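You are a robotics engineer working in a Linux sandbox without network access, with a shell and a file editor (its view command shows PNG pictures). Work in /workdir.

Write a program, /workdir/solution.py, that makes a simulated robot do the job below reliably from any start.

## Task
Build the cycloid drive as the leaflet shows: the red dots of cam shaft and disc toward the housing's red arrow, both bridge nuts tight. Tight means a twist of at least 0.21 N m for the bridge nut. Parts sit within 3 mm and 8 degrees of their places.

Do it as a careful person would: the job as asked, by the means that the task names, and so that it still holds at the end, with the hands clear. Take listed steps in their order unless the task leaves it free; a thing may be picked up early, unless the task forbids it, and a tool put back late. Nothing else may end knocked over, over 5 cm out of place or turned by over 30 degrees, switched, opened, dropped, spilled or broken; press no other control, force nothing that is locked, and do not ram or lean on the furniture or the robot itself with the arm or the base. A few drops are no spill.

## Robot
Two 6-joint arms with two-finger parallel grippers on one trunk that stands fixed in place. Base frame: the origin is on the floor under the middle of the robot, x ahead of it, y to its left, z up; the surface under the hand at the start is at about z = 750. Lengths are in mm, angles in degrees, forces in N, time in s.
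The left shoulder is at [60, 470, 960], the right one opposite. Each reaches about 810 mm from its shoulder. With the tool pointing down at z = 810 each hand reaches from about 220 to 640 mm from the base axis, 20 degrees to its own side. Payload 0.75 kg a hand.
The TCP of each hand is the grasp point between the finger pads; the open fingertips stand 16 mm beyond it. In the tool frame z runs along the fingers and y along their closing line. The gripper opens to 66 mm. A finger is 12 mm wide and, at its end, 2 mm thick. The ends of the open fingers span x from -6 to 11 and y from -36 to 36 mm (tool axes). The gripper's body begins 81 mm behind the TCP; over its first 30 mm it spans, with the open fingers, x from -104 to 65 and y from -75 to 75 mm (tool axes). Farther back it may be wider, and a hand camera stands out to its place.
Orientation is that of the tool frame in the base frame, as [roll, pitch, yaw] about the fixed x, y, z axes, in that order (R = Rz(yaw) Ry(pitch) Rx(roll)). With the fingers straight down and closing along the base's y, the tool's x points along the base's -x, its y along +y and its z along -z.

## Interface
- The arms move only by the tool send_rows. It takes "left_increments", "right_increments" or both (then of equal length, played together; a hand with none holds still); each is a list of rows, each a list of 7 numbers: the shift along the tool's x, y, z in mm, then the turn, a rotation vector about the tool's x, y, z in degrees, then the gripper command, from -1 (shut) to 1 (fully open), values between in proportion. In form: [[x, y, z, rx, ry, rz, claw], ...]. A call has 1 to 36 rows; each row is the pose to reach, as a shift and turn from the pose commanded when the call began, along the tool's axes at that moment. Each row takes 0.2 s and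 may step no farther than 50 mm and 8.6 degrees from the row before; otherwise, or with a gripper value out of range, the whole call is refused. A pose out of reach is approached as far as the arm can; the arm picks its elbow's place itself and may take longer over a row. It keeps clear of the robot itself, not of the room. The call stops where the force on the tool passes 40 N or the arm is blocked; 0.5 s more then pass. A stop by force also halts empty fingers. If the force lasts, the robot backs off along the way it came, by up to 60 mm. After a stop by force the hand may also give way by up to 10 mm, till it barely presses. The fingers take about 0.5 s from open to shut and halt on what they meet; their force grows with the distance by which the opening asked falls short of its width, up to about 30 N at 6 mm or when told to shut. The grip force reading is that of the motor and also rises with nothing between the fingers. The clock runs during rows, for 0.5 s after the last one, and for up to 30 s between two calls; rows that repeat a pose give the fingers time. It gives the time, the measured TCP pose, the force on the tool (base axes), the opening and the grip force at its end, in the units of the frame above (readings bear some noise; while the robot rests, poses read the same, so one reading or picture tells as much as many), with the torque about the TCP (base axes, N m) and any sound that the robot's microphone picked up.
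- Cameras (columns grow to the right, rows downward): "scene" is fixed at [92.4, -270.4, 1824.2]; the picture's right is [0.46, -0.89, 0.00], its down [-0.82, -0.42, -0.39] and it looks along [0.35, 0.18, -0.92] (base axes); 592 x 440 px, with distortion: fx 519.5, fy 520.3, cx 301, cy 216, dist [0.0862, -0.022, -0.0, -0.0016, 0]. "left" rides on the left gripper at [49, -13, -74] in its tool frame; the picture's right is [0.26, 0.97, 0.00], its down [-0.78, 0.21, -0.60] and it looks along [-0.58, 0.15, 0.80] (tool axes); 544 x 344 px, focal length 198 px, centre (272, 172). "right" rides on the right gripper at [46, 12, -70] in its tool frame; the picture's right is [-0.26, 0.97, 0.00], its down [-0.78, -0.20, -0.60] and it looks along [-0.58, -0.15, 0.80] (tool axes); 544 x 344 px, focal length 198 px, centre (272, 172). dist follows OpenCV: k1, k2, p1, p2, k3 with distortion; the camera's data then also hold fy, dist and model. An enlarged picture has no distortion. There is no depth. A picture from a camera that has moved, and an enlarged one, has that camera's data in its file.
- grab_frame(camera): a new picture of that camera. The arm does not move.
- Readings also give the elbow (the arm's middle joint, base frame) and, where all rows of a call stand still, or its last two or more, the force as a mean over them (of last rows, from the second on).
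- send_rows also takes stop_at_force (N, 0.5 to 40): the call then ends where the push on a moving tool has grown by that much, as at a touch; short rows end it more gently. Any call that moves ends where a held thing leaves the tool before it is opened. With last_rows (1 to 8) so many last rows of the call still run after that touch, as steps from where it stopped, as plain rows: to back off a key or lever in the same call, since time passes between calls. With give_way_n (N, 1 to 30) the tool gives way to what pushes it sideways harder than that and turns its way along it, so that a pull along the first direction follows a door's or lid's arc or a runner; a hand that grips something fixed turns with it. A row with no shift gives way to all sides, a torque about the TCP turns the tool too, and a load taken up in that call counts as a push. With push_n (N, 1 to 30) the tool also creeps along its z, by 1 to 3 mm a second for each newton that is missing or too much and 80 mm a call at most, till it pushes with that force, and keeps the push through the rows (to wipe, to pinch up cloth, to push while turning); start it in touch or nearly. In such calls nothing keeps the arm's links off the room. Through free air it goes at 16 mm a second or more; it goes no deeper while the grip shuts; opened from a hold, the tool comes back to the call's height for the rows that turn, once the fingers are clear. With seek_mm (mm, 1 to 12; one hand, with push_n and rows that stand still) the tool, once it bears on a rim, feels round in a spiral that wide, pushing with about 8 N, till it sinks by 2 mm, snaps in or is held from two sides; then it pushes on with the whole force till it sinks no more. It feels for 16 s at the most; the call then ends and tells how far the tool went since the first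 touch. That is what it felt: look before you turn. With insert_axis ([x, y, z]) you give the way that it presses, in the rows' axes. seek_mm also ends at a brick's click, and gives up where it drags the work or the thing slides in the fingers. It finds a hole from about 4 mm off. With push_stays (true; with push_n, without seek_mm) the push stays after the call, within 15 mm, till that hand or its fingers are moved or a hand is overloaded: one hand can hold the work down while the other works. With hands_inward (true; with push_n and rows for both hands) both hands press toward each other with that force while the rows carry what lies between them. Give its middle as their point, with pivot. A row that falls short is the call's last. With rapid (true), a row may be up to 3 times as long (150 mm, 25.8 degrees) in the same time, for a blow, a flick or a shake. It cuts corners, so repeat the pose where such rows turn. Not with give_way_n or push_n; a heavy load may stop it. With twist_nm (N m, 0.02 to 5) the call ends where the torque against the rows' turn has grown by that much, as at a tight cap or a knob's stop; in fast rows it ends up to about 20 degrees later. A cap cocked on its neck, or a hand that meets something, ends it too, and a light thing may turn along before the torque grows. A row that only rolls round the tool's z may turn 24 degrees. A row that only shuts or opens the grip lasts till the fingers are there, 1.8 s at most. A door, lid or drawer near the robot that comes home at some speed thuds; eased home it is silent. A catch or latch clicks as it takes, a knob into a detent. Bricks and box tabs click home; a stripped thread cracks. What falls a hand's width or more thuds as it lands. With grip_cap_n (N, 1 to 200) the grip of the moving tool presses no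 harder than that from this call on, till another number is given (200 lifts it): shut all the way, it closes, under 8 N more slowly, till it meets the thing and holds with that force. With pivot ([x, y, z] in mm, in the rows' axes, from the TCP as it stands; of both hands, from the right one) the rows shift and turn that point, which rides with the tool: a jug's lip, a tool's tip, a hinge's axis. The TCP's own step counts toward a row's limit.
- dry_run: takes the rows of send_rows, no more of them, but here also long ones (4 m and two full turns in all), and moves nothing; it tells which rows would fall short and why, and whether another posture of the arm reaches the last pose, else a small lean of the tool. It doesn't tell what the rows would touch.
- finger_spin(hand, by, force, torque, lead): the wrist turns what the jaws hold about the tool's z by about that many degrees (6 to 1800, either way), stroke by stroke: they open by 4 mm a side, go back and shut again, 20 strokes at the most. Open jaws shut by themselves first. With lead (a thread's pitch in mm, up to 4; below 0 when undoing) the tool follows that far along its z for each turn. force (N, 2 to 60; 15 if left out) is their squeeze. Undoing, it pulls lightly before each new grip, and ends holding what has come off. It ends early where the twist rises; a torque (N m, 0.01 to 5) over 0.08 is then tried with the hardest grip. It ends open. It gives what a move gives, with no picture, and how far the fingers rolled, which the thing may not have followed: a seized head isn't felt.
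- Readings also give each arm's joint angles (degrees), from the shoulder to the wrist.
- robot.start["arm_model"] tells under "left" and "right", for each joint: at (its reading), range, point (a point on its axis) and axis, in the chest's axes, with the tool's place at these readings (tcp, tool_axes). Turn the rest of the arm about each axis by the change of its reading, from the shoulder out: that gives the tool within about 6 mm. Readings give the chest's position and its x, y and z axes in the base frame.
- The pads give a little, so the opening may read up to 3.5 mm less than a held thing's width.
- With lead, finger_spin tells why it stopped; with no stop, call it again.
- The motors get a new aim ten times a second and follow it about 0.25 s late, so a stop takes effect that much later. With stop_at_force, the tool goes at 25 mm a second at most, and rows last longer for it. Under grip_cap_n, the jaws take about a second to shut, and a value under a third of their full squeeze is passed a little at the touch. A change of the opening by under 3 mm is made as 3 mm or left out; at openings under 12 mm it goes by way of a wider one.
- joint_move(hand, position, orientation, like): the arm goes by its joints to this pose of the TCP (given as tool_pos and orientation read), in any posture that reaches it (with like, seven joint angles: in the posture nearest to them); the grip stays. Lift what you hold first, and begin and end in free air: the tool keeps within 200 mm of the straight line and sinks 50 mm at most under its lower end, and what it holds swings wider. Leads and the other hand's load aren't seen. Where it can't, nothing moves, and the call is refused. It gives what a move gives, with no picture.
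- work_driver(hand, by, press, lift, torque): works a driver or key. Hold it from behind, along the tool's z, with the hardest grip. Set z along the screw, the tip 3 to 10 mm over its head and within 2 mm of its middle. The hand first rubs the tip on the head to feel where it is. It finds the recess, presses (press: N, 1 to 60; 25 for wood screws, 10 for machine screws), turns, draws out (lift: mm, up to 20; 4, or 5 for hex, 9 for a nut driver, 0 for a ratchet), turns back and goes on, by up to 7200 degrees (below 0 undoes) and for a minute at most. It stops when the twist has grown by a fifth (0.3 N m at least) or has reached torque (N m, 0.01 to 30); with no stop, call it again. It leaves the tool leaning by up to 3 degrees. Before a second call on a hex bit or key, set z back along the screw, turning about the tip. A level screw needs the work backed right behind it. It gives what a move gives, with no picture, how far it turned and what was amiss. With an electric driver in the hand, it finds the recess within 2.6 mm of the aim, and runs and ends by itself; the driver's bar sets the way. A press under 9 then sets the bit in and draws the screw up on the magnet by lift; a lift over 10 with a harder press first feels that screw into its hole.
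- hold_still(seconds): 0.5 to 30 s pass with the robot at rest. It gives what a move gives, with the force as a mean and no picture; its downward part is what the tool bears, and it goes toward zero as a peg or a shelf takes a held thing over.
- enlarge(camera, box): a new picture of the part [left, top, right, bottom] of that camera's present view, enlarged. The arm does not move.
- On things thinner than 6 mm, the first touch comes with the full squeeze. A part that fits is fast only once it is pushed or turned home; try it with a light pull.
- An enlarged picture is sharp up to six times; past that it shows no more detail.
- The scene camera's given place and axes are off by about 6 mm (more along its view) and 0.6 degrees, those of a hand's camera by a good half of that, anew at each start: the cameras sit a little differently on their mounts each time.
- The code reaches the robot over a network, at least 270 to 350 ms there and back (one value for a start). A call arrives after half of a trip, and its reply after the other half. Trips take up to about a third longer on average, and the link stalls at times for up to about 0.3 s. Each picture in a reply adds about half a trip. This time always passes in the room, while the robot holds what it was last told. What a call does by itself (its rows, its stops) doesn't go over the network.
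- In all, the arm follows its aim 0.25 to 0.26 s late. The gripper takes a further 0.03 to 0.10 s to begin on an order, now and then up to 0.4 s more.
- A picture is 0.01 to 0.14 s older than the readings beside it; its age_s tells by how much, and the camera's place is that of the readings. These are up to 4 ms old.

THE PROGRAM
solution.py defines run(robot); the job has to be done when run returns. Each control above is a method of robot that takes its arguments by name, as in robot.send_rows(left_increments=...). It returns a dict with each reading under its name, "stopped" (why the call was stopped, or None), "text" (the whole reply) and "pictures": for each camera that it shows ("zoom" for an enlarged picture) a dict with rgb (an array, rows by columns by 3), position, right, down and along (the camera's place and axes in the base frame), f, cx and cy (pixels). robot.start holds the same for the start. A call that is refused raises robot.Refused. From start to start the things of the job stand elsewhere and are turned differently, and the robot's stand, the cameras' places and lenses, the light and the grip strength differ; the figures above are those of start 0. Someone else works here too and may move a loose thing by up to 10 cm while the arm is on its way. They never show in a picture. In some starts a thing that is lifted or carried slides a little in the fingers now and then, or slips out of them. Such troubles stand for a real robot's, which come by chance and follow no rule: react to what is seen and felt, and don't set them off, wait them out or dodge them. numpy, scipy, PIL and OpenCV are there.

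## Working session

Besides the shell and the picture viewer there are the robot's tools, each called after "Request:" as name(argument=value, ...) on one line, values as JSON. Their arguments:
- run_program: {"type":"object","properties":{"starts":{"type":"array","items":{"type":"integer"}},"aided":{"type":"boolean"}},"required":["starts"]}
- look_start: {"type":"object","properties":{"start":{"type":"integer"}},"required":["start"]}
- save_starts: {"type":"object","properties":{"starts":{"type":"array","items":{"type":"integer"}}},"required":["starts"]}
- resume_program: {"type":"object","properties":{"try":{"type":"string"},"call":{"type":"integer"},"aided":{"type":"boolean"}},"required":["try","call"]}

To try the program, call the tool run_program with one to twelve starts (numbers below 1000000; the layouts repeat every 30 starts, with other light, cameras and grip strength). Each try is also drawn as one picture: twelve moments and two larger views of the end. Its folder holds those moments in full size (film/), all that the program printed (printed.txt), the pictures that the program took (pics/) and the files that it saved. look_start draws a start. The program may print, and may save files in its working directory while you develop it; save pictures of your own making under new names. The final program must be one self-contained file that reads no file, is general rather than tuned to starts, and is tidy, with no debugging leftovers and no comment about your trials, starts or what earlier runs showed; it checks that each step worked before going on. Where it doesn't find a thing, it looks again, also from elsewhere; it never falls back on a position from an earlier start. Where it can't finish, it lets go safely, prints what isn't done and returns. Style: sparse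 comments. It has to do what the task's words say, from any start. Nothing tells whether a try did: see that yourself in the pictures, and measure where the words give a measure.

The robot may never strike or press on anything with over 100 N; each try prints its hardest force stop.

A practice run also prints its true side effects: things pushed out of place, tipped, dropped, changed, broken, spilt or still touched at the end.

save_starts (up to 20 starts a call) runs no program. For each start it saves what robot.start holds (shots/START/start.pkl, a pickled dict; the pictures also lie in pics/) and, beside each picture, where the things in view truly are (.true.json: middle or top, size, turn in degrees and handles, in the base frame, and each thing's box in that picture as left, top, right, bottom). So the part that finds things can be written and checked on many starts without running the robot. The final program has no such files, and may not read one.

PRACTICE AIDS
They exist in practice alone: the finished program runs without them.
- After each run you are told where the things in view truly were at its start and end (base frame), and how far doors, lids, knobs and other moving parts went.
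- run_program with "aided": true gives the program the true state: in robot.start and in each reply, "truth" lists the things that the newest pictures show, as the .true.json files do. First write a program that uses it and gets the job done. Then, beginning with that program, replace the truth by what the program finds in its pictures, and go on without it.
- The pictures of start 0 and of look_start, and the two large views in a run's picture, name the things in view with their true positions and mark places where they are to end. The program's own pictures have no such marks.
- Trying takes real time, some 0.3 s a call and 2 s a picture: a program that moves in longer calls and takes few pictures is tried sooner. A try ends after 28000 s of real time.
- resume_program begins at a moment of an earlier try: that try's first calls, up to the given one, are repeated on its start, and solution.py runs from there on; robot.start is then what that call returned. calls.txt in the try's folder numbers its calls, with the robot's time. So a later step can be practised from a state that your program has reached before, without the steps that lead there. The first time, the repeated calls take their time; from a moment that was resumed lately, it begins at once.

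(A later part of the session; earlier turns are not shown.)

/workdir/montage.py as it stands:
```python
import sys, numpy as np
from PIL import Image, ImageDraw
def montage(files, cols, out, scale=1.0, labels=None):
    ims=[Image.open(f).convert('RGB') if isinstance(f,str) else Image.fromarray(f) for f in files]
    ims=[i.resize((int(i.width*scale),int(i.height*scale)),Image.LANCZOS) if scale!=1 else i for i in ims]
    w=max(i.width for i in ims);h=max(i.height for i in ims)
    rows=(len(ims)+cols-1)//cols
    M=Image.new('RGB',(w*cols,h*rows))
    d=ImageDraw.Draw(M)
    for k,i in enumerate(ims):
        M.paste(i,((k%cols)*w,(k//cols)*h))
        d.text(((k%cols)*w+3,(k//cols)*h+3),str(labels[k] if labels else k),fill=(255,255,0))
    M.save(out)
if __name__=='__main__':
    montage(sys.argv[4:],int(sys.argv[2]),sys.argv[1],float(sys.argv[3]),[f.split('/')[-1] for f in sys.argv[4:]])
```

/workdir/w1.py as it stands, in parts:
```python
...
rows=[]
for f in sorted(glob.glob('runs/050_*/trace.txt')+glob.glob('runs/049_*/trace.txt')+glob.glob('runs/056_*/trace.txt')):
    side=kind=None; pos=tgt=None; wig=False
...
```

Request:
run_program(starts=[164,165,166,167,168,169,170,171,178,182,183,192], aided=false)

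```text
start 164: the program ran to its end; ended at 2950 s after 1592 calls; force stops 0; side effects: none; picture: runs/059_start164/film.png
truly, at the start (base frame, mm): drive housing middle [417.0, -82.0, 786.0], turned -27.0 degrees; ring pin middle [258.0, 139.0, 756.0], turned -89.0 degrees; ring pin middle [378.0, 140.0, 771.0], turned -21.0 degrees; ring pin middle [499.0, 219.0, 771.0], turned -164.0 degrees; ring pin middle [267.0, 262.0, 756.0], turned 90.0 degrees; ring pin middle [343.0, 171.0, 771.0], turned 54.0 degrees; ring pin middle [408.0, 260.0, 771.0], turned -139.0 degrees; ring pin middle [381.0, 325.0, 763.0], turned -113.0 degrees; ring pin middle [288.0, 319.0, 763.0], turned -157.0 degrees; ring pin middle [439.0, 145.0, 771.0], turned 76.0 degrees; cam shaft middle [440.0, 56.0, 778.0], turned 78.0 degrees; bronze bush middle [499.0, 127.0, 768.0], turned -92.0 degrees; lobed disc middle [372.0, -308.0, 768.0], turned 149.0 degrees; output flange middle [363.0, -413.0, 779.0], turned -92.0 degrees; bridge plate middle [463.0, -431.0, 770.0], turned -96.0 degrees; bridge nut middle [271.0, 210.0, 759.0], turned 46.0 degrees
truly, at the end (base frame, mm): drive housing middle [412.0, -87.0, 786.0], turned -25.0 degrees; ring pin middle [424.0, -131.0, 781.0], turned -164.0 degrees; ring pin middle [371.0, -106.0, 781.0], turned -32.0 degrees; ring pin middle [457.0, -84.0, 781.0], turned -175.0 degrees; ring pin middle [449.0, -113.0, 781.0], turned 55.0 degrees; ring pin middle [369.0, -76.0, 781.0], turned 58.0 degrees; ring pin middle [416.0, -43.0, 781.0], turned -179.0 degrees; ring pin middle [386.0, -50.0, 781.0], turned -153.0 degrees; ring pin middle [393.0, -128.0, 781.0], turned -14.0 degrees; ring pin middle [444.0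, -55.0, 781.0], turned 66.0 degrees; cam shaft middle [410.0, -90.0, 796.0], turned -24.0 degrees; bronze bush middle [410.0, -91.0, 786.0], turned -136.0 degrees; lobed disc middle [410.0, -91.0, 786.0], turned -25.0 degrees; output flange middle [411.0, -88.0, 799.0], turned -115.0 degrees; bridge plate middle [411.0, -87.0, 807.0], turned 155.0 degrees; bridge nut middle [474.0, -116.0, 820.0], turned -148.0 degrees
The drive is built and both nuts are tight.

start 165: the program ran to its end; ended at 2259 s after 1264 calls; force stops 0; side effects: none; picture: runs/059_start165/film.png
truly, at the start (base frame, mm): drive housing middle [394.0, -103.0, 786.0], turned -140.0 degrees; ring pin middle [435.0, 325.0, 763.0], turned 112.0 degrees; ring pin middle [319.0, 194.0, 771.0], turned -130.0 degrees; ring pin middle [390.0, 175.0, 771.0], turned 57.0 degrees; ring pin middle [317.0, 338.0, 756.0], turned 0.0 degrees; ring pin middle [355.0, 211.0, 771.0], turned -37.0 degrees; ring pin middle [434.0, 256.0, 771.0], turned -90.0 degrees; ring pin middle [399.0, 243.0, 771.0], turned 100.0 degrees; ring pin middle [344.0, 277.0, 771.0], turned -137.0 degrees; ring pin middle [461.0, 279.0, 771.0], turned 177.0 degrees; cam shaft middle [439.0, 55.0, 778.0], turned -83.0 degrees; bronze bush middle [369.0, 59.0, 764.0], turned 30.0 degrees; lobed disc middle [376.0, -330.0, 768.0], turned -27.0 degrees; output flange middle [365.0, -499.0, 779.0], turned -55.0 degrees; bridge plate middle [483.0, -404.0, 770.0], turned -97.0 degrees; bridge nut middle [470.0, 227.0, 765.0], turned -93.0 degrees
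truly, at the end (base frame, mm): drive housing middle [394.0, -104.0, 786.0], turned -140.0 degrees; ring pin middle [410.0, -146.0, 781.0], turned -59.0 degrees; ring pin middle [433.0, -126.0, 781.0], turned 90.0 degrees; ring pin middle [350.0, -97.0, 781.0], turned 21.0 degrees; ring pin middle [438.0, -96.0, 781.0], turned -91.0 degrees; ring pin middle [355.0, -127.0, 781.0], turned 110.0 degrees; ring pin middle [394.0, -59.0, 781.0], turned -123.0 degrees; ring pin middle [365.0, -70.0, 781.0], turned 65.0 degrees; ring pin middle [423.0, -70.0, 781.0], turned 54.0 degrees; ring pin middle [379.0, -147.0, 781.0], turned 116.0 degrees; bronze bush middle [392.0, -102.0, 786.0], turned 27.0 degrees; lobed disc middle [392.0, -102.0, 786.0], turned -140.0 degrees; output flange middle [394.0, -104.0, 799.0], turned 40.0 degrees; bridge plate middle [394.0, -105.0, 807.0], turned -140.0 degrees; bridge nut middle [342.0, -148.0, 820.0], turned -16.0 degrees; bridge nut middle [446.0, -60.0, 820.0], turned 96.0 degrees
The drive is built and both nuts are tight.

start 166: the program ran to its end; ended at 2921 s after 1557 calls; force stops 0; side effects: none; picture: runs/059_start166/film.png
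truly, at the start (base frame, mm): drive housing middle [402.0, -99.0, 786.0], turned 52.0 degrees; ring pin middle [397.0, 323.0, 763.0], turned -162.0 degrees; ring pin middle [340.0, 284.0, 771.0], turned -5.0 degrees; ring pin middle [495.0, 154.0, 771.0], turned -118.0 degrees; ring pin middle [378.0, 220.0, 771.0], turned -90.0 degrees; ring pin middle [287.0, 222.0, 771.0], turned -106.0 degrees; ring pin middle [316.0, 328.0, 756.0], turned -16.0 degrees; ring pin middle [347.0, 203.0, 771.0], turned 92.0 degrees; ring pin middle [410.0, 183.0, 771.0], turned 51.0 degrees; ring pin middle [298.0, 276.0, 771.0], turned 4.0 degrees; cam shaft middle [333.0, 57.0, 778.0], turned -99.0 degrees; bronze bush middle [434.0, 95.0, 768.0], turned 127.0 degrees; lobed disc middle [318.0, -335.0, 768.0], turned 94.0 degrees; output flange middle [372.0, -455.0, 779.0], turned 100.0 degrees; bridge plate middle [467.0, -425.0, 770.0], turned -84.0 degrees; bridge nut middle [470.0, 293.0, 765.0], turned 157.0 degrees
truly, at the end (base frame, mm): drive housing middle [402.0, -99.0, 786.0], turned 52.0 degrees; ring pin middle [438.0, -126.0, 781.0], turned 134.0 degrees; ring pin middle [412.0, -143.0, 781.0], turned 135.0 degrees; ring pin middle [408.0, -55.0, 781.0], turned -129.0 degrees; ring pin middle [381.0, -139.0, 781.0], turned -142.0 degrees; ring pin middle [436.0, -69.0, 781.0], turned -55.0 degrees; ring pin middle [378.0, -61.0, 781.0], turned 87.0 degrees; ring pin middle [359.0, -85.0, 781.0], turned -3.0 degrees; ring pin middle [447.0, -97.0, 781.0], turned 153.0 degrees; cam shaft middle [404.0, -101.0, 796.0], turned 50.0 degrees; bronze bush middle [404.0, -101.0, 786.0], turned 104.0 degrees; lobed disc middle [404.0, -102.0, 786.0], turned 52.0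 degrees; output flange middle [402.0, -99.0, 799.0], turned 142.0 degrees; bridge plate middle [401.0, -99.0, 807.0], turned 52.0 degrees; bridge nut middle [444.0, -45.0, 820.0], turned -148.0 degrees; bridge nut middle [361.0, -153.0, 820.0], turned -94.0 degrees
The drive is built and both nuts are tight.

start 167: the program ran to its end; ended at 2146 s after 1156 calls; force stops 0; side effects: none; picture: runs/059_start167/film.png
truly, at the start (base frame, mm): drive housing middle [361.0, -68.0, 786.0], turned -84.0 degrees; ring pin middle [232.0, 242.0, 771.0], turned 9.0 degrees; ring pin middle [261.0, 144.0, 771.0], turned 64.0 degrees; ring pin middle [320.0, 179.0, 771.0], turned -180.0 degrees; ring pin middle [362.0, 155.0, 771.0], turned 175.0 degrees; ring pin middle [242.0, 305.0, 771.0], turned -25.0 degrees; ring pin middle [357.0, 258.0, 771.0], turned 28.0 degrees; ring pin middle [429.0, 264.0, 771.0], turned 128.0 degrees; ring pin middle [244.0, 178.0, 771.0], turned -67.0 degrees; ring pin middle [396.0, 170.0, 771.0], turned -145.0 degrees; cam shaft middle [241.0, 81.0, 786.0], turned -92.0 degrees; bronze bush middle [433.0, 72.0, 768.0], turned 91.0 degrees; lobed disc middle [258.0, -317.0, 768.0], turned -179.0 degrees; output flange middle [343.0, -460.0, 779.0], turned 85.0 degrees; bridge plate middle [419.0, -403.0, 770.0], turned -83.0 degrees; bridge nut middle [279.0, 215.0, 765.0], turned -5.0 degrees
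truly, at the end (base frame, mm): drive housing middle [356.0, -70.0, 786.0], turned -84.0 degrees; ring pin middle [400.0, -81.0, 781.0], turned 171.0 degrees; ring pin middle [325.0, -103.0, 781.0], turned 151.0 degrees; ring pin middle [319.0, -45.0, 781.0], turned -59.0 degrees; ring pin middle [383.0, -106.0, 781.0], turned -10.0 degrees; ring pin middle [311.0, -75.0, 781.0], turned 89.0 degrees; ring pin middle [397.0, -50.0, 781.0], turned -154.0 degrees; cam shaft middle [353.0, -70.0, 796.0], turned -82.0 degrees; bronze bush middle [354.0, -70.0, 786.0], turned 68.0 degrees; lobed disc middle [353.0, -70.0, 786.0], turned -83.0 degrees; output flange middle [356.0, -70.0, 799.0], turned 97.0 degrees; bridge plate middle [356.0, -70.0, 807.0], turned -84.0 degrees; bridge nut middle [349.0, -2.0, 820.0], turned 117.0 degrees; bridge nut middle [364.0, -138.0, 820.0], turned -39.0 degrees; kitting board middle [349.0, -411.0, 757.0], turned -83.0 degrees; table scale tare button middle [444.0, 570.0, 769.0], slid to -0.0 (shut 0.0, open 2.0)
truly, parts that move: table scale tare button slides from 0 (shut) to 2 (open) mm: -0 at the start, -0 to -0 on the way, -0 at the end
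The drive is built and both nuts are tight.

start 168: the program ran to its end; ended at 2286 s after 1229 calls; force stops 0; side effects: none; picture: runs/059_start168/film.png
truly, at the start (base frame, mm): drive housing middle [408.0, -87.0, 786.0], turned 15.0 degrees; ring pin middle [320.0, 309.0, 771.0], turned -179.0 degrees; ring pin middle [483.0, 165.0, 771.0], turned 117.0 degrees; ring pin middle [431.0, 254.0, 771.0], turned 119.0 degrees; ring pin middle [408.0, 168.0, 771.0], turned -140.0 degrees; ring pin middle [442.0, 323.0, 763.0], turned -66.0 degrees; ring pin middle [310.0, 240.0, 771.0], turned 149.0 degrees; ring pin middle [353.0, 305.0, 771.0], turned -106.0 degrees; ring pin middle [429.0, 289.0, 771.0], turned 43.0 degrees; ring pin middle [273.0, 236.0, 763.0], turned 127.0 degrees; cam shaft middle [324.0, 73.0, 786.0], turned -149.0 degrees; bronze bush middle [387.0, 124.0, 768.0], turned -74.0 degrees; lobed disc middle [300.0, -320.0, 768.0], turned 103.0 degrees; output flange middle [371.0, -453.0, 779.0], turned 35.0 degrees; bridge plate middle [457.0, -362.0, 770.0], turned -85.0 degrees; bridge nut middle [481.0, 294.0, 765.0], turned 82.0 degrees
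truly, at the end (base frame, mm): drive housing middle [408.0, -89.0, 786.0], turned 16.0 degrees; ring pin middle [381.0, -53.0, 781.0], turned 153.0 degrees; ring pin middle [453.0, -84.0, 781.0], turned 89.0 degrees; ring pin middle [364.0, -79.0, 781.0], turned 75.0 degrees; ring pin middle [439.0, -57.0, 781.0], turned -156.0 degrees; ring pin middle [367.0, -109.0, 781.0], turned -168.0 degrees; ring pin middle [445.0, -115.0, 781.0], turned -90.0 degrees; ring pin middle [410.0, -44.0, 781.0], turned -152.0 degrees; ring pin middle [420.0, -132.0, 781.0], turned -9.0 degrees; ring pin middle [389.0, -131.0, 781.0], turned 5.0 degrees; cam shaft middle [408.0, -93.0, 796.0], turned 16.0 degrees; bronze bush middle [408.0, -93.0, 786.0], turned -103.0 degrees; lobed disc middle [408.0, -92.0, 786.0], turned 17.0 degrees; output flange middle [407.0, -90.0, 799.0], turned 106.0 degrees; bridge plate middle [407.0, -90.0, 807.0], turned -164.0 degrees; bridge nut middle [342.0, -109.0, 820.0], turned -164.0 degrees
The drive is built and both nuts are tight.

start 169: the program ran to its end; ended at 3195 s after 1772 calls; force stops 0; side effects: none; picture: runs/059_start169/film.png
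truly, at the start (base frame, mm): drive housing middle [363.0, -18.0, 786.0], turned 57.0 degrees; ring pin middle [263.0, 263.0, 756.0], turned -93.0 degrees; ring pin middle [455.0, 424.0, 763.0], turned 22.0 degrees; ring pin middle [498.0, 425.0, 763.0], turned 121.0 degrees; ring pin middle [306.0, 307.0, 771.0], turned 26.0 degrees; ring pin middle [357.0, 253.0, 771.0], turned 77.0 degrees; ring pin middle [338.0, 340.0, 771.0], turned 152.0 degrees; ring pin middle [322.0, 387.0, 771.0], turned 57.0 degrees; ring pin middle [307.0, 254.0, 771.0], turned -155.0 degrees; ring pin middle [391.0, 397.0, 771.0], turned 128.0 degrees; cam shaft middle [288.0, 192.0, 786.0], turned 138.0 degrees; bronze bush middle [452.0, 231.0, 768.0], turned -40.0 degrees; lobed disc middle [357.0, -230.0, 768.0], turned -18.0 degrees; output flange middle [375.0, -383.0, 779.0], turned 65.0 degrees; bridge plate middle [474.0, -285.0, 770.0], turned -88.0 degrees; bridge nut middle [440.0, 380.0, 765.0], turned 175.0 degrees
truly, at the end (base frame, mm): drive housing middle [363.0, -18.0, 786.0], turned 57.0 degrees; ring pin middle [346.0, -59.0, 781.0], turned 143.0 degrees; ring pin middle [408.0, -13.0, 781.0], turned -26.0 degrees; ring pin middle [401.0, -43.0, 781.0], turned 73.0 degrees; ring pin middle [320.0, -8.0, 781.0], turned -7.0 degrees; ring pin middle [323.0, -38.0, 781.0], turned 43.0 degrees; ring pin middle [395.0, 15.0, 781.0], turned 103.0 degrees; ring pin middle [337.0, 18.0, 781.0], turned 11.0 degrees; ring pin middle [377.0, -61.0, 781.0], turned -173.0 degrees; ring pin middle [366.0, 27.0, 781.0], turned 80.0 degrees; cam shaft middle [366.0, -19.0, 796.0], turned 53.0 degrees; bronze bush middle [365.0, -19.0, 786.0], turned -75.0 degrees; lobed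 disc middle [363.0, -17.0, 805.0], turned 57.0 degrees; output flange middle [375.0, -383.0, 779.0], turned 65.0 degrees; bridge plate middle [474.0, -285.0, 770.0], turned -88.0 degrees; bridge nut middle [438.0, 380.0, 765.0], turned 175.0 degrees
Not done: the disc, the flange, the bridge, the nuts; no lobed disc was found.

start 170: the program ran to its end; ended at 3046 s after 1618 calls; force stops 0; side effects: none; picture: runs/059_start170/film.png
truly, at the start (base frame, mm): drive housing middle [318.0, -152.0, 786.0], turned 60.0 degrees; ring pin middle [343.0, 252.0, 771.0], turned 174.0 degrees; ring pin middle [400.0, 146.0, 771.0], turned 161.0 degrees; ring pin middle [376.0, 269.0, 763.0], turned -53.0 degrees; ring pin middle [441.0, 271.0, 763.0], turned -84.0 degrees; ring pin middle [204.0, 227.0, 756.0], turned 101.0 degrees; ring pin middle [359.0, 90.0, 771.0], turned 11.0 degrees; ring pin middle [244.0, 160.0, 771.0], turned -15.0 degrees; ring pin middle [333.0, 103.0, 771.0], turned -4.0 degrees; ring pin middle [287.0, 136.0, 771.0], turned 111.0 degrees; cam shaft middle [195.0, 39.0, 759.0], turned 116.0 degrees; bronze bush middle [459.0, 28.0, 768.0], turned 65.0 degrees; lobed disc middle [307.0, -379.0, 768.0], turned -12.0 degrees; output flange middle [325.0, -497.0, 779.0], turned -67.0 degrees; bridge plate middle [430.0, -421.0, 770.0], turned -82.0 degrees; bridge nut middle [288.0, 269.0, 759.0], turned 3.0 degrees
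truly, at the end (base frame, mm): drive housing middle [318.0, -152.0, 786.0], turned 60.0 degrees; ring pin middle [274.0, -144.0, 781.0], turned -52.0 degrees; ring pin middle [289.0, -118.0, 781.0], turned 132.0 degrees; ring pin middle [279.0, -175.0, 781.0], turned 51.0 degrees; ring pin middle [318.0, -107.0, 781.0], turned -129.0 degrees; ring pin middle [347.0, -118.0, 781.0], turned -28.0 degrees; ring pin middle [302.0, -194.0, 781.0], turned -7.0 degrees; ring pin middle [333.0, -195.0, 781.0], turned -76.0 degrees; ring pin middle [362.0, -144.0, 781.0], turned -6.0 degrees; ring pin middle [357.0, -175.0, 781.0], turned 83.0 degrees; lobed disc middle [320.0, -154.0, 786.0], turned 60.0 degrees; output flange middle [318.0, -152.0, 799.0], turned -30.0 degrees; bridge plate middle [318.0, -153.0, 807.0], turned 60.0 degrees; bridge nut middle [352.0, -93.0, 820.0], turned 21.0 degrees; bridge nut middle [284.0, -211.0, 820.0], turned -127.0 degrees; kitting board middle [360.0, -431.0, 757.0], turned -82.0 degrees
The drive is built and both nuts are tight.

start 171: the program ran to its end; ended at 2450 s after 1361 calls; force stops 0; side effects: none; picture: runs/059_start171/film.png
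truly, at the start (base frame, mm): drive housing middle [297.0, -68.0, 786.0], turned -108.0 degrees; ring pin middle [452.0, 245.0, 771.0], turned -53.0 degrees; ring pin middle [281.0, 209.0, 771.0], turned -167.0 degrees; ring pin middle [257.0, 374.0, 756.0], turned 15.0 degrees; ring pin middle [409.0, 201.0, 771.0], turned 179.0 degrees; ring pin middle [386.0, 238.0, 771.0], turned 135.0 degrees; ring pin middle [357.0, 216.0, 771.0], turned 1.0 degrees; ring pin middle [348.0, 374.0, 756.0], turned -9.0 degrees; ring pin middle [248.0, 297.0, 771.0], turned -93.0 degrees; ring pin middle [317.0, 359.0, 771.0], turned -179.0 degrees; cam shaft middle [315.0, 134.0, 786.0], turned 80.0 degrees; bronze bush middle [381.0, 113.0, 765.0], turned -111.0 degrees; lobed disc middle [308.0, -237.0, 768.0], turned -172.0 degrees; output flange middle [288.0, -422.0, 779.0], turned 97.0 degrees; bridge plate middle [435.0, -326.0, 770.0], turned -91.0 degrees; bridge nut middle [395.0, 369.0, 759.0], turned -93.0 degrees
truly, at the end (base frame, mm): drive housing middle [293.0, -68.0, 786.0], turned -108.0 degrees; ring pin middle [300.0, -24.0, 781.0], turned 115.0 degrees; ring pin middle [328.0, -96.0, 781.0], turned 160.0 degrees; ring pin middle [251.0, -85.0, 781.0], turned 148.0 degrees; ring pin middle [272.0, -108.0, 781.0], turned 87.0 degrees; ring pin middle [251.0, -55.0, 781.0], turned -32.0 degrees; ring pin middle [303.0, -113.0, 781.0], turned -161.0 degrees; ring pin middle [269.0, -30.0, 781.0], turned -115.0 degrees; ring pin middle [327.0, -38.0, 781.0], turned 148.0 degrees; cam shaft middle [290.0, -67.0, 796.0], turned -108.0 degrees; bronze bush middle [290.0, -68.0, 786.0], turned -111.0 degrees; lobed disc middle [290.0, -68.0, 786.0], turned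 -108.0 degrees; output flange middle [293.0, -69.0, 799.0], turned 162.0 degrees; bridge plate middle [292.0, -69.0, 807.0], turned -108.0 degrees; bridge nut middle [272.0, -133.0, 820.0], turned -12.0 degrees; bridge nut middle [314.0, -4.0, 820.0], turned 131.0 degrees
The drive is built and both nuts are tight.

start 178: the program ran to its end; ended at 2818 s after 1521 calls; force stops 2, the hardest at 42 N; side effects: none; picture: runs/059_start178/film.png
truly, at the start (base frame, mm): drive housing middle [298.0, -51.0, 786.0], turned -104.0 degrees; ring pin middle [313.0, 245.0, 771.0], turned -11.0 degrees; ring pin middle [419.0, 215.0, 771.0], turned 121.0 degrees; ring pin middle [409.0, 354.0, 771.0], turned -123.0 degrees; ring pin middle [451.0, 258.0, 771.0], turned 150.0 degrees; ring pin middle [265.0, 385.0, 756.0], turned 161.0 degrees; ring pin middle [421.0, 186.0, 771.0], turned 141.0 degrees; ring pin middle [288.0, 356.0, 771.0], turned -149.0 degrees; ring pin middle [246.0, 230.0, 771.0], turned -21.0 degrees; ring pin middle [223.0, 284.0, 763.0], turned 123.0 degrees; cam shaft middle [516.0, 231.0, 759.0], turned -91.0 degrees; bronze bush middle [482.0, 329.0, 764.0], turned 77.0 degrees; lobed disc middle [243.0, -244.0, 766.0], turned 176.0 degrees; output flange middle [292.0, -350.0, 779.0], turned 114.0 degrees; bridge plate middle [427.0, -378.0, 770.0], turned -91.0 degrees; bridge nut middle [395.0, 299.0, 765.0], turned -159.0 degrees
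truly, at the end (base frame, mm): drive housing middle [297.0, -50.0, 786.0], turned -103.0 degrees; ring pin middle [253.0, -40.0, 781.0], turned -39.0 degrees; ring pin middle [341.0, -45.0, 781.0], turned 109.0 degrees; ring pin middle [327.0, -18.0, 781.0], turned -166.0 degrees; ring pin middle [256.0, -71.0, 781.0], turned 107.0 degrees; ring pin middle [310.0, -93.0, 781.0], turned -165.0 degrees; ring pin middle [279.0, -92.0, 781.0], turned 114.0 degrees; ring pin middle [270.0, -14.0, 781.0], turned 166.0 degrees; cam shaft middle [294.0, -50.0, 796.0], turned -102.0 degrees; bronze bush middle [294.0, -50.0, 786.0], turned -65.0 degrees; lobed disc middle [294.0, -50.0, 786.0], turned -104.0 degrees; output flange middle [296.0, -51.0, 799.0], turned 167.0 degrees; bridge plate middle [296.0, -51.0, 807.0], turned -104.0 degrees; bridge nut middle [312.0, 16.0, 820.0], turned -59.0 degrees; bridge nut middle [281.0, -117.0, 820.0], turned -120.0 degrees; kitting board middle [357.0, -377.0, 757.0], turned -91.0 degrees
The drive is built and both nuts are tight.

start 182: the program ran to its end; ended at 3745 s after 1922 calls; force stops 0; side effects: none; picture: runs/059_start182/film.png
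truly, at the start (base frame, mm): drive housing middle [388.0, -171.0, 786.0], turned 52.0 degrees; ring pin middle [339.0, 229.0, 771.0], turned -16.0 degrees; ring pin middle [269.0, 173.0, 756.0], turned -151.0 degrees; ring pin middle [322.0, 127.0, 771.0], turned -90.0 degrees; ring pin middle [390.0, 274.0, 763.0], turned 89.0 degrees; ring pin middle [452.0, 183.0, 771.0], turned -122.0 degrees; ring pin middle [402.0, 174.0, 771.0], turned 102.0 degrees; ring pin middle [283.0, 232.0, 771.0], turned -135.0 degrees; ring pin middle [488.0, 191.0, 771.0], turned -1.0 degrees; ring pin middle [386.0, 132.0, 771.0], turned 70.0 degrees; cam shaft middle [502.0, 301.0, 759.0], turned -3.0 degrees; bronze bush middle [526.0, 14.0, 764.0], turned -154.0 degrees; lobed disc middle [312.0, -361.0, 768.0], turned 60.0 degrees; output flange middle [362.0, -512.0, 779.0], turned 28.0 degrees; bridge plate middle [473.0, -423.0, 770.0], turned -89.0 degrees; bridge nut middle [459.0, 241.0, 765.0], turned 82.0 degrees
truly, at the end (base frame, mm): drive housing middle [388.0, -171.0, 786.0], turned 52.0 degrees; ring pin middle [366.0, -211.0, 781.0], turned -65.0 degrees; ring pin middle [433.0, -170.0, 781.0], turned 95.0 degrees; ring pin middle [397.0, -215.0, 781.0], turned -110.0 degrees; ring pin middle [346.0, -188.0, 781.0], turned 37.0 degrees; ring pin middle [394.0, -127.0, 781.0], turned -175.0 degrees; ring pin middle [424.0, -199.0, 781.0], turned 49.0 degrees; ring pin middle [345.0, -157.0, 781.0], turned -171.0 degrees; ring pin middle [364.0, -134.0, 781.0], turned -24.0 degrees; ring pin middle [421.0, -141.0, 781.0], turned 124.0 degrees; cam shaft middle [390.0, -174.0, 796.0], turned 50.0 degrees; bronze bush middle [390.0, -174.0, 786.0], turned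 65.0 degrees; lobed disc middle [389.0, -174.0, 786.0], turned 52.0 degrees; output flange middle [388.0, -172.0, 799.0], turned 52.0 degrees; bridge plate middle [388.0, -172.0, 807.0], turned -128.0 degrees; bridge nut middle [346.0, -225.0, 820.0], turned 118.0 degrees
The drive is built and both nuts are tight.

start 183: the program ran to its end; ended at 2092 s after 1180 calls; force stops 0; side effects: none; picture: runs/059_start183/film.png
truly, at the start (base frame, mm): drive housing middle [467.0, -8.0, 786.0], turned -79.0 degrees; ring pin middle [485.0, 230.0, 771.0], turned -41.0 degrees; ring pin middle [315.0, 337.0, 756.0], turned -97.0 degrees; ring pin middle [373.0, 378.0, 756.0], turned -3.0 degrees; ring pin middle [383.0, 221.0, 771.0], turned 119.0 degrees; ring pin middle [404.0, 352.0, 771.0], turned 176.0 degrees; ring pin middle [466.0, 316.0, 771.0], turned -7.0 degrees; ring pin middle [486.0, 347.0, 771.0], turned 169.0 degrees; ring pin middle [340.0, 204.0, 771.0], turned -98.0 degrees; ring pin middle [530.0, 202.0, 771.0], turned 63.0 degrees; cam shaft middle [335.0, 125.0, 786.0], turned -153.0 degrees; bronze bush middle [576.0, 366.0, 764.0], turned -94.0 degrees; lobed disc middle [402.0, -207.0, 766.0], turned 160.0 degrees; output flange middle [421.0, -442.0, 779.0], turned -59.0 degrees; bridge plate middle [536.0, -341.0, 770.0], turned -90.0 degrees; bridge nut middle [542.0, 277.0, 765.0], turned 83.0 degrees
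truly, at the end (base frame, mm): drive housing middle [466.0, -9.0, 786.0], turned -80.0 degrees; ring pin middle [437.0, -43.0, 781.0], turned -61.0 degrees; ring pin middle [466.0, -53.0, 781.0], turned -168.0 degrees; ring pin middle [495.0, -43.0, 781.0], turned 39.0 degrees; ring pin middle [510.0, -16.0, 781.0], turned 84.0 degrees; ring pin middle [427.0, 14.0, 781.0], turned 140.0 degrees; ring pin middle [421.0, -17.0, 781.0], turned -41.0 degrees; ring pin middle [481.0, 33.0, 781.0], turned 136.0 degrees; ring pin middle [450.0, 34.0, 781.0], turned -132.0 degrees; ring pin middle [505.0, 14.0, 781.0], turned 46.0 degrees; cam shaft middle [463.0, -9.0, 796.0], turned -80.0 degrees; bronze bush middle [463.0, -9.0, 786.0], turned -155.0 degrees; lobed disc middle [463.0, -9.0, 786.0], turned -80.0 degrees; output flange middle [465.0, -9.0, 799.0], turned 10.0 degrees; bridge plate middle [465.0, -8.0, 807.0], turned 100.0 degrees; bridge nut middle [478.0, -76.0, 820.0], turned 126.0 degrees
The drive is built and both nuts are tight.

start 192: the program ran to its end; ended at 2539 s after 1357 calls; force stops 0; side effects: none; picture: runs/059_start192/film.png
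truly, at the start (base frame, mm): drive housing middle [366.0, -131.0, 786.0], turned 32.0 degrees; ring pin middle [285.0, 146.0, 771.0], turned 135.0 degrees; ring pin middle [320.0, 151.0, 771.0], turned -123.0 degrees; ring pin middle [287.0, 259.0, 771.0], turned -137.0 degrees; ring pin middle [474.0, 289.0, 771.0], turned -12.0 degrees; ring pin middle [324.0, 323.0, 756.0], turned -180.0 degrees; ring pin middle [378.0, 201.0, 771.0], turned 26.0 degrees; ring pin middle [478.0, 161.0, 771.0], turned 70.0 degrees; ring pin middle [403.0, 232.0, 771.0], turned 100.0 degrees; ring pin middle [307.0, 198.0, 771.0], turned 157.0 degrees; cam shaft middle [291.0, 58.0, 778.0], turned -140.0 degrees; bronze bush middle [474.0, 77.0, 768.0], turned -50.0 degrees; lobed disc middle [343.0, -333.0, 768.0], turned 113.0 degrees; output flange middle [375.0, -497.0, 779.0], turned -44.0 degrees; bridge plate middle [484.0, -408.0, 770.0], turned -89.0 degrees; bridge nut middle [416.0, 319.0, 759.0], turned -91.0 degrees
truly, at the end (base frame, mm): drive housing middle [367.0, -131.0, 786.0], turned 32.0 degrees; ring pin middle [408.0, -113.0, 781.0], turned 119.0 degrees; ring pin middle [360.0, -175.0, 781.0], turned 16.0 degrees; ring pin middle [333.0, -161.0, 781.0], turned -179.0 degrees; ring pin middle [357.0, -87.0, 781.0], turned -41.0 degrees; ring pin middle [409.0, -144.0, 781.0], turned 72.0 degrees; ring pin middle [322.0, -133.0, 781.0], turned -16.0 degrees; ring pin middle [331.0, -104.0, 781.0], turned 42.0 degrees; ring pin middle [387.0, -91.0, 781.0], turned 89.0 degrees; ring pin middle [391.0, -169.0, 781.0], turned 120.0 degrees; cam shaft middle [368.0, -133.0, 796.0], turned 33.0 degrees; bronze bush middle [368.0, -134.0, 786.0], turned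 -90.0 degrees; lobed disc middle [368.0, -133.0, 786.0], turned 33.0 degrees; output flange middle [366.0, -131.0, 799.0], turned 33.0 degrees; bridge plate middle [366.0, -131.0, 807.0], turned -148.0 degrees; bridge nut middle [424.0, -94.0, 820.0], turned -51.0 degrees
The drive is built and both nuts are tight.
```

```bash
cd /workdir; n=$(grep -n "STATE bush" runs/059_start169/trace.txt | cut -d: -f1); tail -n +$n runs/059_start169/trace.txt | grep -v "jog line_up\|jog steer" | cut -c1-210 | head -150
```

```text
  2404 #1316 STATE bush
  2404 #1316 STATE f1316
  2424 #1323   study lobed disc k161 n2 sc 0.89 [ 358.65 -230.68  767.17] lean 0.1 d [   0.08    0.83   -0.83   -0.08   -0.02 -179.89]
  2424 #1323   any_grip 0.7 right width 38.8 at [ 0.  0. 14.] hand tilt 0
  2431 #1327   see grip lobed disc k163 sc 0.86 sh 0.97 d [ 0.05  0.23 -0.3   0.05  0.14  0.1 ]
  2437 #1330   descend [-0.01 -0.73 -0.57] F[-1. -2.  2.] op54.6
  2438 #1331   grip right lobed disc [ 359. -231.  768.] lean 0 tilt 0 [-1.25 -1.22 -1.47 -0.35 -0.01 -0.09] F[-2. -1.  4.] op36.7
  2438 #1331   best_stop right 0.6 seat [367. -20. 776.] 0
  2438 #1331   best_stop right 0.6 seat [367. -20. 776.] 0
  2444 #1332 STOPPED send_rows stopped in row 21 (right hand): the held thing left the tool; the commanded pose is now the measured one
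  2448 #1334   insert raised Stopped('stopped in row 21 (right hand): the held thing left the tool; the commanded pose is now the measured one')
  2449 #1336   see sight_housing housing k164 sc 0.85 sh 0.48 d [ 0.16 -0.15 -0.1   0.02  0.08 -0.04]
  2451 #1338   see locate lobed disc k165 sc 0.31 sh 0.89 d [0. 0. 0. 0. 0. 0.]
  2455 #1341   see sight_housing housing k166 sc 0.76 sh 0.44 d [-0.14  0.2   0.1   0.07  0.02  0.05]
  2456 #1343   see locate lobed disc k167 sc 0.29 sh 0.94 d [0. 0. 0. 0. 0. 0.]
  2461 #1346   see sight_housing housing k168 sc 0.76 sh 0.57 d [ 0.09  0.22 -0.1   0.16  0.06 -0.  ]
  2463 #1348   see locate lobed disc k169 sc 0.20 sh 0.86 d [0. 0. 0. 0. 0. 0.]
  2468 #1351   see sight_housing housing k170 sc 0.80 sh 0.64 d [-0.6   1.3   0.26  0.17  0.03  0.03]
  2470 #1353   see locate lobed disc k171 sc 0.25 sh 0.84 d [0. 0. 0. 0. 0. 0.]
  2470 #1353   locate None lobed disc yaw 0.4 None
  2470 #1353   confirm False
  2549 #1405   sweep 17 views
  2549 #1405   collect cpu 257 ['lobed disc'] []
  2549 #1405   collect cpu 262 ['lobed disc'] []
  2549 #1405   search_near lobed disc [363.81 -22.71 866.29]
  2549 #1405 STATE f1405
  2780 #1553   sweep 49 views
  2780 #1553   collect cpu 272 ['bridge plate'] [(476, -287, 770, 0, 0.93)]
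  2780 #1553   collect cpu 274 ['lobed disc'] []
  2780 #1553   collect cpu 277 ['output flange'] [(377, -384, 779, 0, 0.84)]
  2780 #1553   collect cpu 281 ['bush', 'bridge nut'] [(442, 376, 766, 0, 0.84), (423, 313, 766, 0, 0.79)]
  2780 #1553   collect cpu 285 ['stand'] [(345, 214, 761, 0, 0.74)]
  2780 #1553   collect cpu 285 ['cam shaft'] []
  2780 #1553   collect cpu 285 ['ring pin'] []
  2812 #1559   study lobed disc k172 n2 sc 0.14 [390.53 -87.73 804.44] lean 144.1 d [  0.2   -4.74   6.56 173.91 -34.9  -30.61]
  2826 #1565   study lobed disc k174 n2 sc 0.17 [375.47 -75.24 804.07] lean 144.2 d [  0.21  -4.74   6.57  -5.82 145.83 105.35]
  2840 #1571   study lobed disc k176 n2 sc 0.14 [ 416.37 -128.4   781.9 ] lean 36.3 d [   0.      0.      0.      3.57   79.94 -108.73]
  2840 #1571   collect cpu 294 ['lobed disc'] []
  3135 #1758   sweep 62 views
  3135 #1758   collect cpu 305 ['bridge plate'] [(475, -286, 770, 0, 0.95)]
  3135 #1758   collect cpu 307 ['lobed disc'] []
  3135 #1758   collect cpu 310 ['output flange'] [(376, -384, 779, 0, 0.84)]
  3135 #1758   collect cpu 316 ['bush', 'bridge nut'] [(443, 378, 766, 0, 0.88), (424, 311, 766, 0, 0.81)]
  3135 #1758   collect cpu 322 ['stand'] [(346, 214, 761, 0, 0.75)]
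  3135 #1758   collect cpu 322 ['cam shaft'] []
  3135 #1758   collect cpu 322 ['ring pin'] []
  3175 #1765   study lobed disc k178 n2 sc 0.14 [403.41 -74.4  774.26] lean 138.9 d [   4.1    -3.41    6.1   141.35  -24.6  -108.7 ]
  3189 #1771   study lobed disc k180 n2 sc 0.18 [345.95 -55.6  817.28] lean 139.1 d [  4.2   -3.25   6.12 120.61 133.07 -12.08]
  3189 #1771   collect cpu 331 ['lobed disc'] []
  3189 #1771   search raised Unfinished('no lobed disc was found')
  3189 #1771   install raised Unfinished('no lobed disc was found')
```

```bash
cd /workdir; sed -i "s#glob.glob('runs/050_\*/trace.txt')+glob.glob('runs/049_\*/trace.txt')+glob.glob('runs/056_\*/trace.txt')#glob.glob('runs/059_*/trace.txt')#" w1.py; python3 w1.py | grep -v "^('"; python3 w1.py | grep "True, False"; for r in runs/059_*; do echo "$r thread $(grep -c 'start_thread True' $r/trace.txt)/$(grep -c 'start_thread False' $r/trace.txt) seat $(grep -c ' seat True' $r/trace.txt)/$(grep -c ' seat False' $r/trace.txt) slip $(grep -c 'raised Slipped' $r/trace.txt) stop $(grep -c STOPPED $r/trace.txt) snd $(grep -c SOUND $r/trace.txt) setdown $(grep -c ' set_down' $r/trace.txt)"; done
```

```text
bridge nut direct 1 22 before [-0.2  -0.07] [0.29 0.24] after [-0.2  -0.07] [0.29 0.24] drift [ 0. -0.] [0.01 0.01]
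bridge nut wiggle 1 1 before [-0.18  0.15] [0. 0.] after [ 0.12 -0.17] [0. 0.] drift [ 0.3  -0.32] [0. 0.]
bridge plate direct 1 9 before [-0.6  -0.03] [0.47 0.45] after [-0.88  0.21] [0.23 0.8 ] drift [-0.27  0.24] [0.56 0.7 ]
bridge plate wiggle 1 6 before [ 0.02 -0.21] [0.76 0.36] after [-1.34 -0.05] [0.33 0.36] drift [-1.37  0.16] [0.71 0.66]
bush direct 1 20 before [-1.44  0.01] [0.92 0.44] after [-1.44  0.01] [0.91 0.44] drift [-0.  0.] [0.   0.01]
bush wiggle 1 4 before [-0.07  0.02] [0.3  0.32] after [-2.37  0.31] [0.33 0.51] drift [-2.3   0.29] [0.54 0.38]
cam shaft direct 1 9 before [-0.32  0.18] [0.45 0.48] after [-0.32  0.18] [0.46 0.48] drift [0. 0.] [0.01 0.01]
cam shaft wiggle 1 6 before [-0.64 -0.09] [1.47 0.7 ] after [-1.58  0.28] [1.32 0.85] drift [-0.94  0.37] [2.22 0.99]
cam shaft wiggle 0 1 before [-1.3  -0.05] [0. 0.] after [-1.69 -1.06] [0. 0.] drift [-0.39 -1.01] [0. 0.]
lobed disc direct 1 11 before [-0.87  0.07] [0.72 0.17] after [-0.87  0.07] [0.73 0.17] drift [-0. -0.] [0.01 0.01]
output flange direct 1 11 before [-1.65 -0.09] [0.87 0.38] after [-1.66 -0.09] [0.87 0.38] drift [-0.  0.] [0.01 0.01]
ring pin direct 1 96 before [-0.29 -0.03] [0.47 0.43] after [-0.29 -0.02] [0.47 0.43] drift [-0.  0.] [0.01 0.01]
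ring pin wiggle 1 24 before [-0.45  0.05] [0.75 0.61] after [-1.83  0.43] [1.23 1.55] drift [-1.38  0.38] [1.19 1.47]
('cam shaft', True, False, array([-1.3 , -0.05]), array([-1.69, -1.06]), 56)
runs/059_start164 thread 2/1 seat 14/2 slip 0 stop 2 snd 1 setdown 6
runs/059_start165 thread 2/0 seat 14/0 slip 0 stop 0 snd 0 setdown 4
runs/059_start166 thread 2/0 seat 14/1 slip 0 stop 0 snd 0 setdown 9
runs/059_start167 thread 2/0 seat 14/0 slip 0 stop 0 snd 0 setdown 2
runs/059_start168 thread 2/0 seat 14/0 slip 0 stop 0 snd 0 setdown 6
runs/059_start169 thread 0/0 seat 12/1 slip 2 stop 1 snd 0 setdown 5
runs/059_start170 thread 2/0 seat 14/2 slip 0 stop 0 snd 0 setdown 4
runs/059_start171 thread 2/0 seat 14/1 slip 0 stop 1 snd 0 setdown 7
runs/059_start178 thread 2/0 seat 15/6 slip 0 stop 2 snd 2 setdown 9
runs/059_start182 thread 2/0 seat 16/2 slip 3 stop 2 snd 0 setdown 12
runs/059_start183 thread 2/0 seat 14/0 slip 0 stop 0 snd 0 setdown 3
runs/059_start192 thread 2/0 seat 14/0 slip 0 stop 1 snd 0 setdown 7
```

```bash
cd /workdir; python3 montage.py v/m.png 2 1 runs/059_start169/k16[4579]*.jpg; sed -n 60,124p src/50_room.py; ls runs/059_start169/pics | awk -F_ '$1>1320 && $1<1480' | grep png | tr '\n' ' '
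```

```text
        """For each pose, how far the lowest of these points stays above what is beneath it."""
        placed = np.swapaxes(poses[..., :3, :3] @ points.T, -1, -2) + poses[..., None, :3, 3]
        return (placed[..., 2] - np.maximum(self.height(placed, margin), floor)).min(-1)


def hull_points(arm):
    points = [finger_points(max(arm.opening, (arm.claw + 1) * FULL_OPENING / 2))[::2], BODY_POINTS]
    if arm.load:
        corners = arm.load.corners
        points += [corners[::len(corners) // 80 + 1], carry(arm.load.pose, arm.load.shape.points[::4])]
    return np.concatenate(points)


def raised(arm, pose, rise):
    """The joints for the pose that much higher, drawn in where it would be out of reach."""
    pose = shift(Z * rise) @ pose
    inward = unit((arm.linkage.shoulder - pose[:3, 3]) * [1, 1, 0])
    for pull in range(0, 100, 2):
        joints = arm.joints_for(shift(inward * pull) @ pose)
        if joints[2] >= LOWEST[2] - 5 * DEG and joints[1] <= HIGHEST[1] + DEG:
            break
    return np.clip(joints, LOWEST - 5 * DEG, HIGHEST + 3 * DEG)


def travel(arm, terrain, goal):
    """Goes straight up, across above anything that may stand on the table, and down to the goal's joints."""
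    points, ends = hull_points(arm), (arm.tool, arm.pose_at(goal))
    lows = np.array([carry(pose, points)[:, 2].min() for pose in ends])
    options = []
    for level in CLUTTER + np.array([25, 40, 55, 75, 100, 130, 165, 200]):
        rises = np.maximum(level - lows, 0)
        first, last = (raised(arm, pose, rise) for pose, rise in zip(ends, rises))
        poses = arm.pose_at(first + np.linspace(0, 1, 40)[:, None] * (last - first))
        options.append((min(terrain.headroom(poses, points, 15, CLUTTER).min(), 18), -level, *rises))
        if options[-1][0] == 18:
            break
    up, down = max(options)[2:]
    legs = [(raised(arm, ends[0], rise), pace) for rise, pace in ((15, 8), (45, 20), (up, 35)) if 1 < rise <= up]
    legs += [(raised(arm, ends[1], rise), pace) for rise, pace in ((down, 45), (30, 30)) if 1 < rise <= down]
    arm.go(*zip(*legs, (goal, 20 if down > 1 else 45)))


def viewpoint(arm, terrain, point, distance, way):
    """Joints from which the camera sees the point from about that far, and about along way."""
    swing = heading(point - arm.linkage.shoulder)
    yaw, tilt, reach = (v.ravel() for v in np.meshgrid(
        swing + np.arange(-165, 166, 15) * DEG, np.arange(-30, 51, 10) * DEG, (1, 1.2, 1.5, 2)))
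    lens = arm.mount[:3, 3]
    ray = unit(np.array([30 if way[2] < -0.55 else -70, arm.aside, TIP]) - lens)
    axes = pointing_down(yaw, tilt)
    poses = compose(axes, point - axes @ lens - (axes @ ray) * (distance * reach)[:, None])
    joints = arm.joints_for(poses)
    cost = (np.arccos(np.clip(axes @ ray @ way, -1, 1)) / (10 * DEG) + 4 * (reach - 1)
            + np.abs(joints - arm.joints).max(1) / (90 * DEG) + np.abs(joints[:, 3]) / (60 * DEG))
    cost += 1e3 * (arm.leeway(joints) < 0) + 1e3 * (terrain.headroom(poses, hull_points(arm), 15, CLUTTER) < 18)
    return joints[cost.argmin()] if cost.min() < 1e3 else None


def slanted(bearing, angle):
    """The way of a look toward bearing, by angle off straight down."""
    return polar(np.sin(angle), bearing, -np.cos(angle))


def box_around(point, reach, low=0.0, high=0.0):
    return point + lattice((-reach, reach), (-reach, reach), (low, high))
1322_zoom.png 1325_zoom.png 1334_zoom.png 1336_zoom.png 1338_zoom.png 1343_zoom.png 1346_zoom.png 1350_zoom.png 1357_zoom.png 1359_zoom.png 1377_zoom.png 1381_zoom.png 1383_zoom.png 1385_zoom.png 1387_zoom.png 1389_zoom.png 1393_zoom.png 1396_zoom.png 1400_zoom.png 1410_zoom.png 1412_zoom.png 1415_zoom.png 1417_zoom.png 1420_zoom.png 1422_zoom.png 1425_zoom.png 1427_zoom.png 1430_zoom.png 1433_zoom.png 1436_zoom.png 1439_zoom.png 1442_zoom.png 1445_zoom.png 1448_zoom.png 1451_zoom.png 1454_zoom.png 1457_zoom.png 1460_zoom.png 1464_zoom.png 1467_zoom.png 1470_zoom.png 1473_zoom.png 1476_zoom.png 1479_zoom.png 
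```

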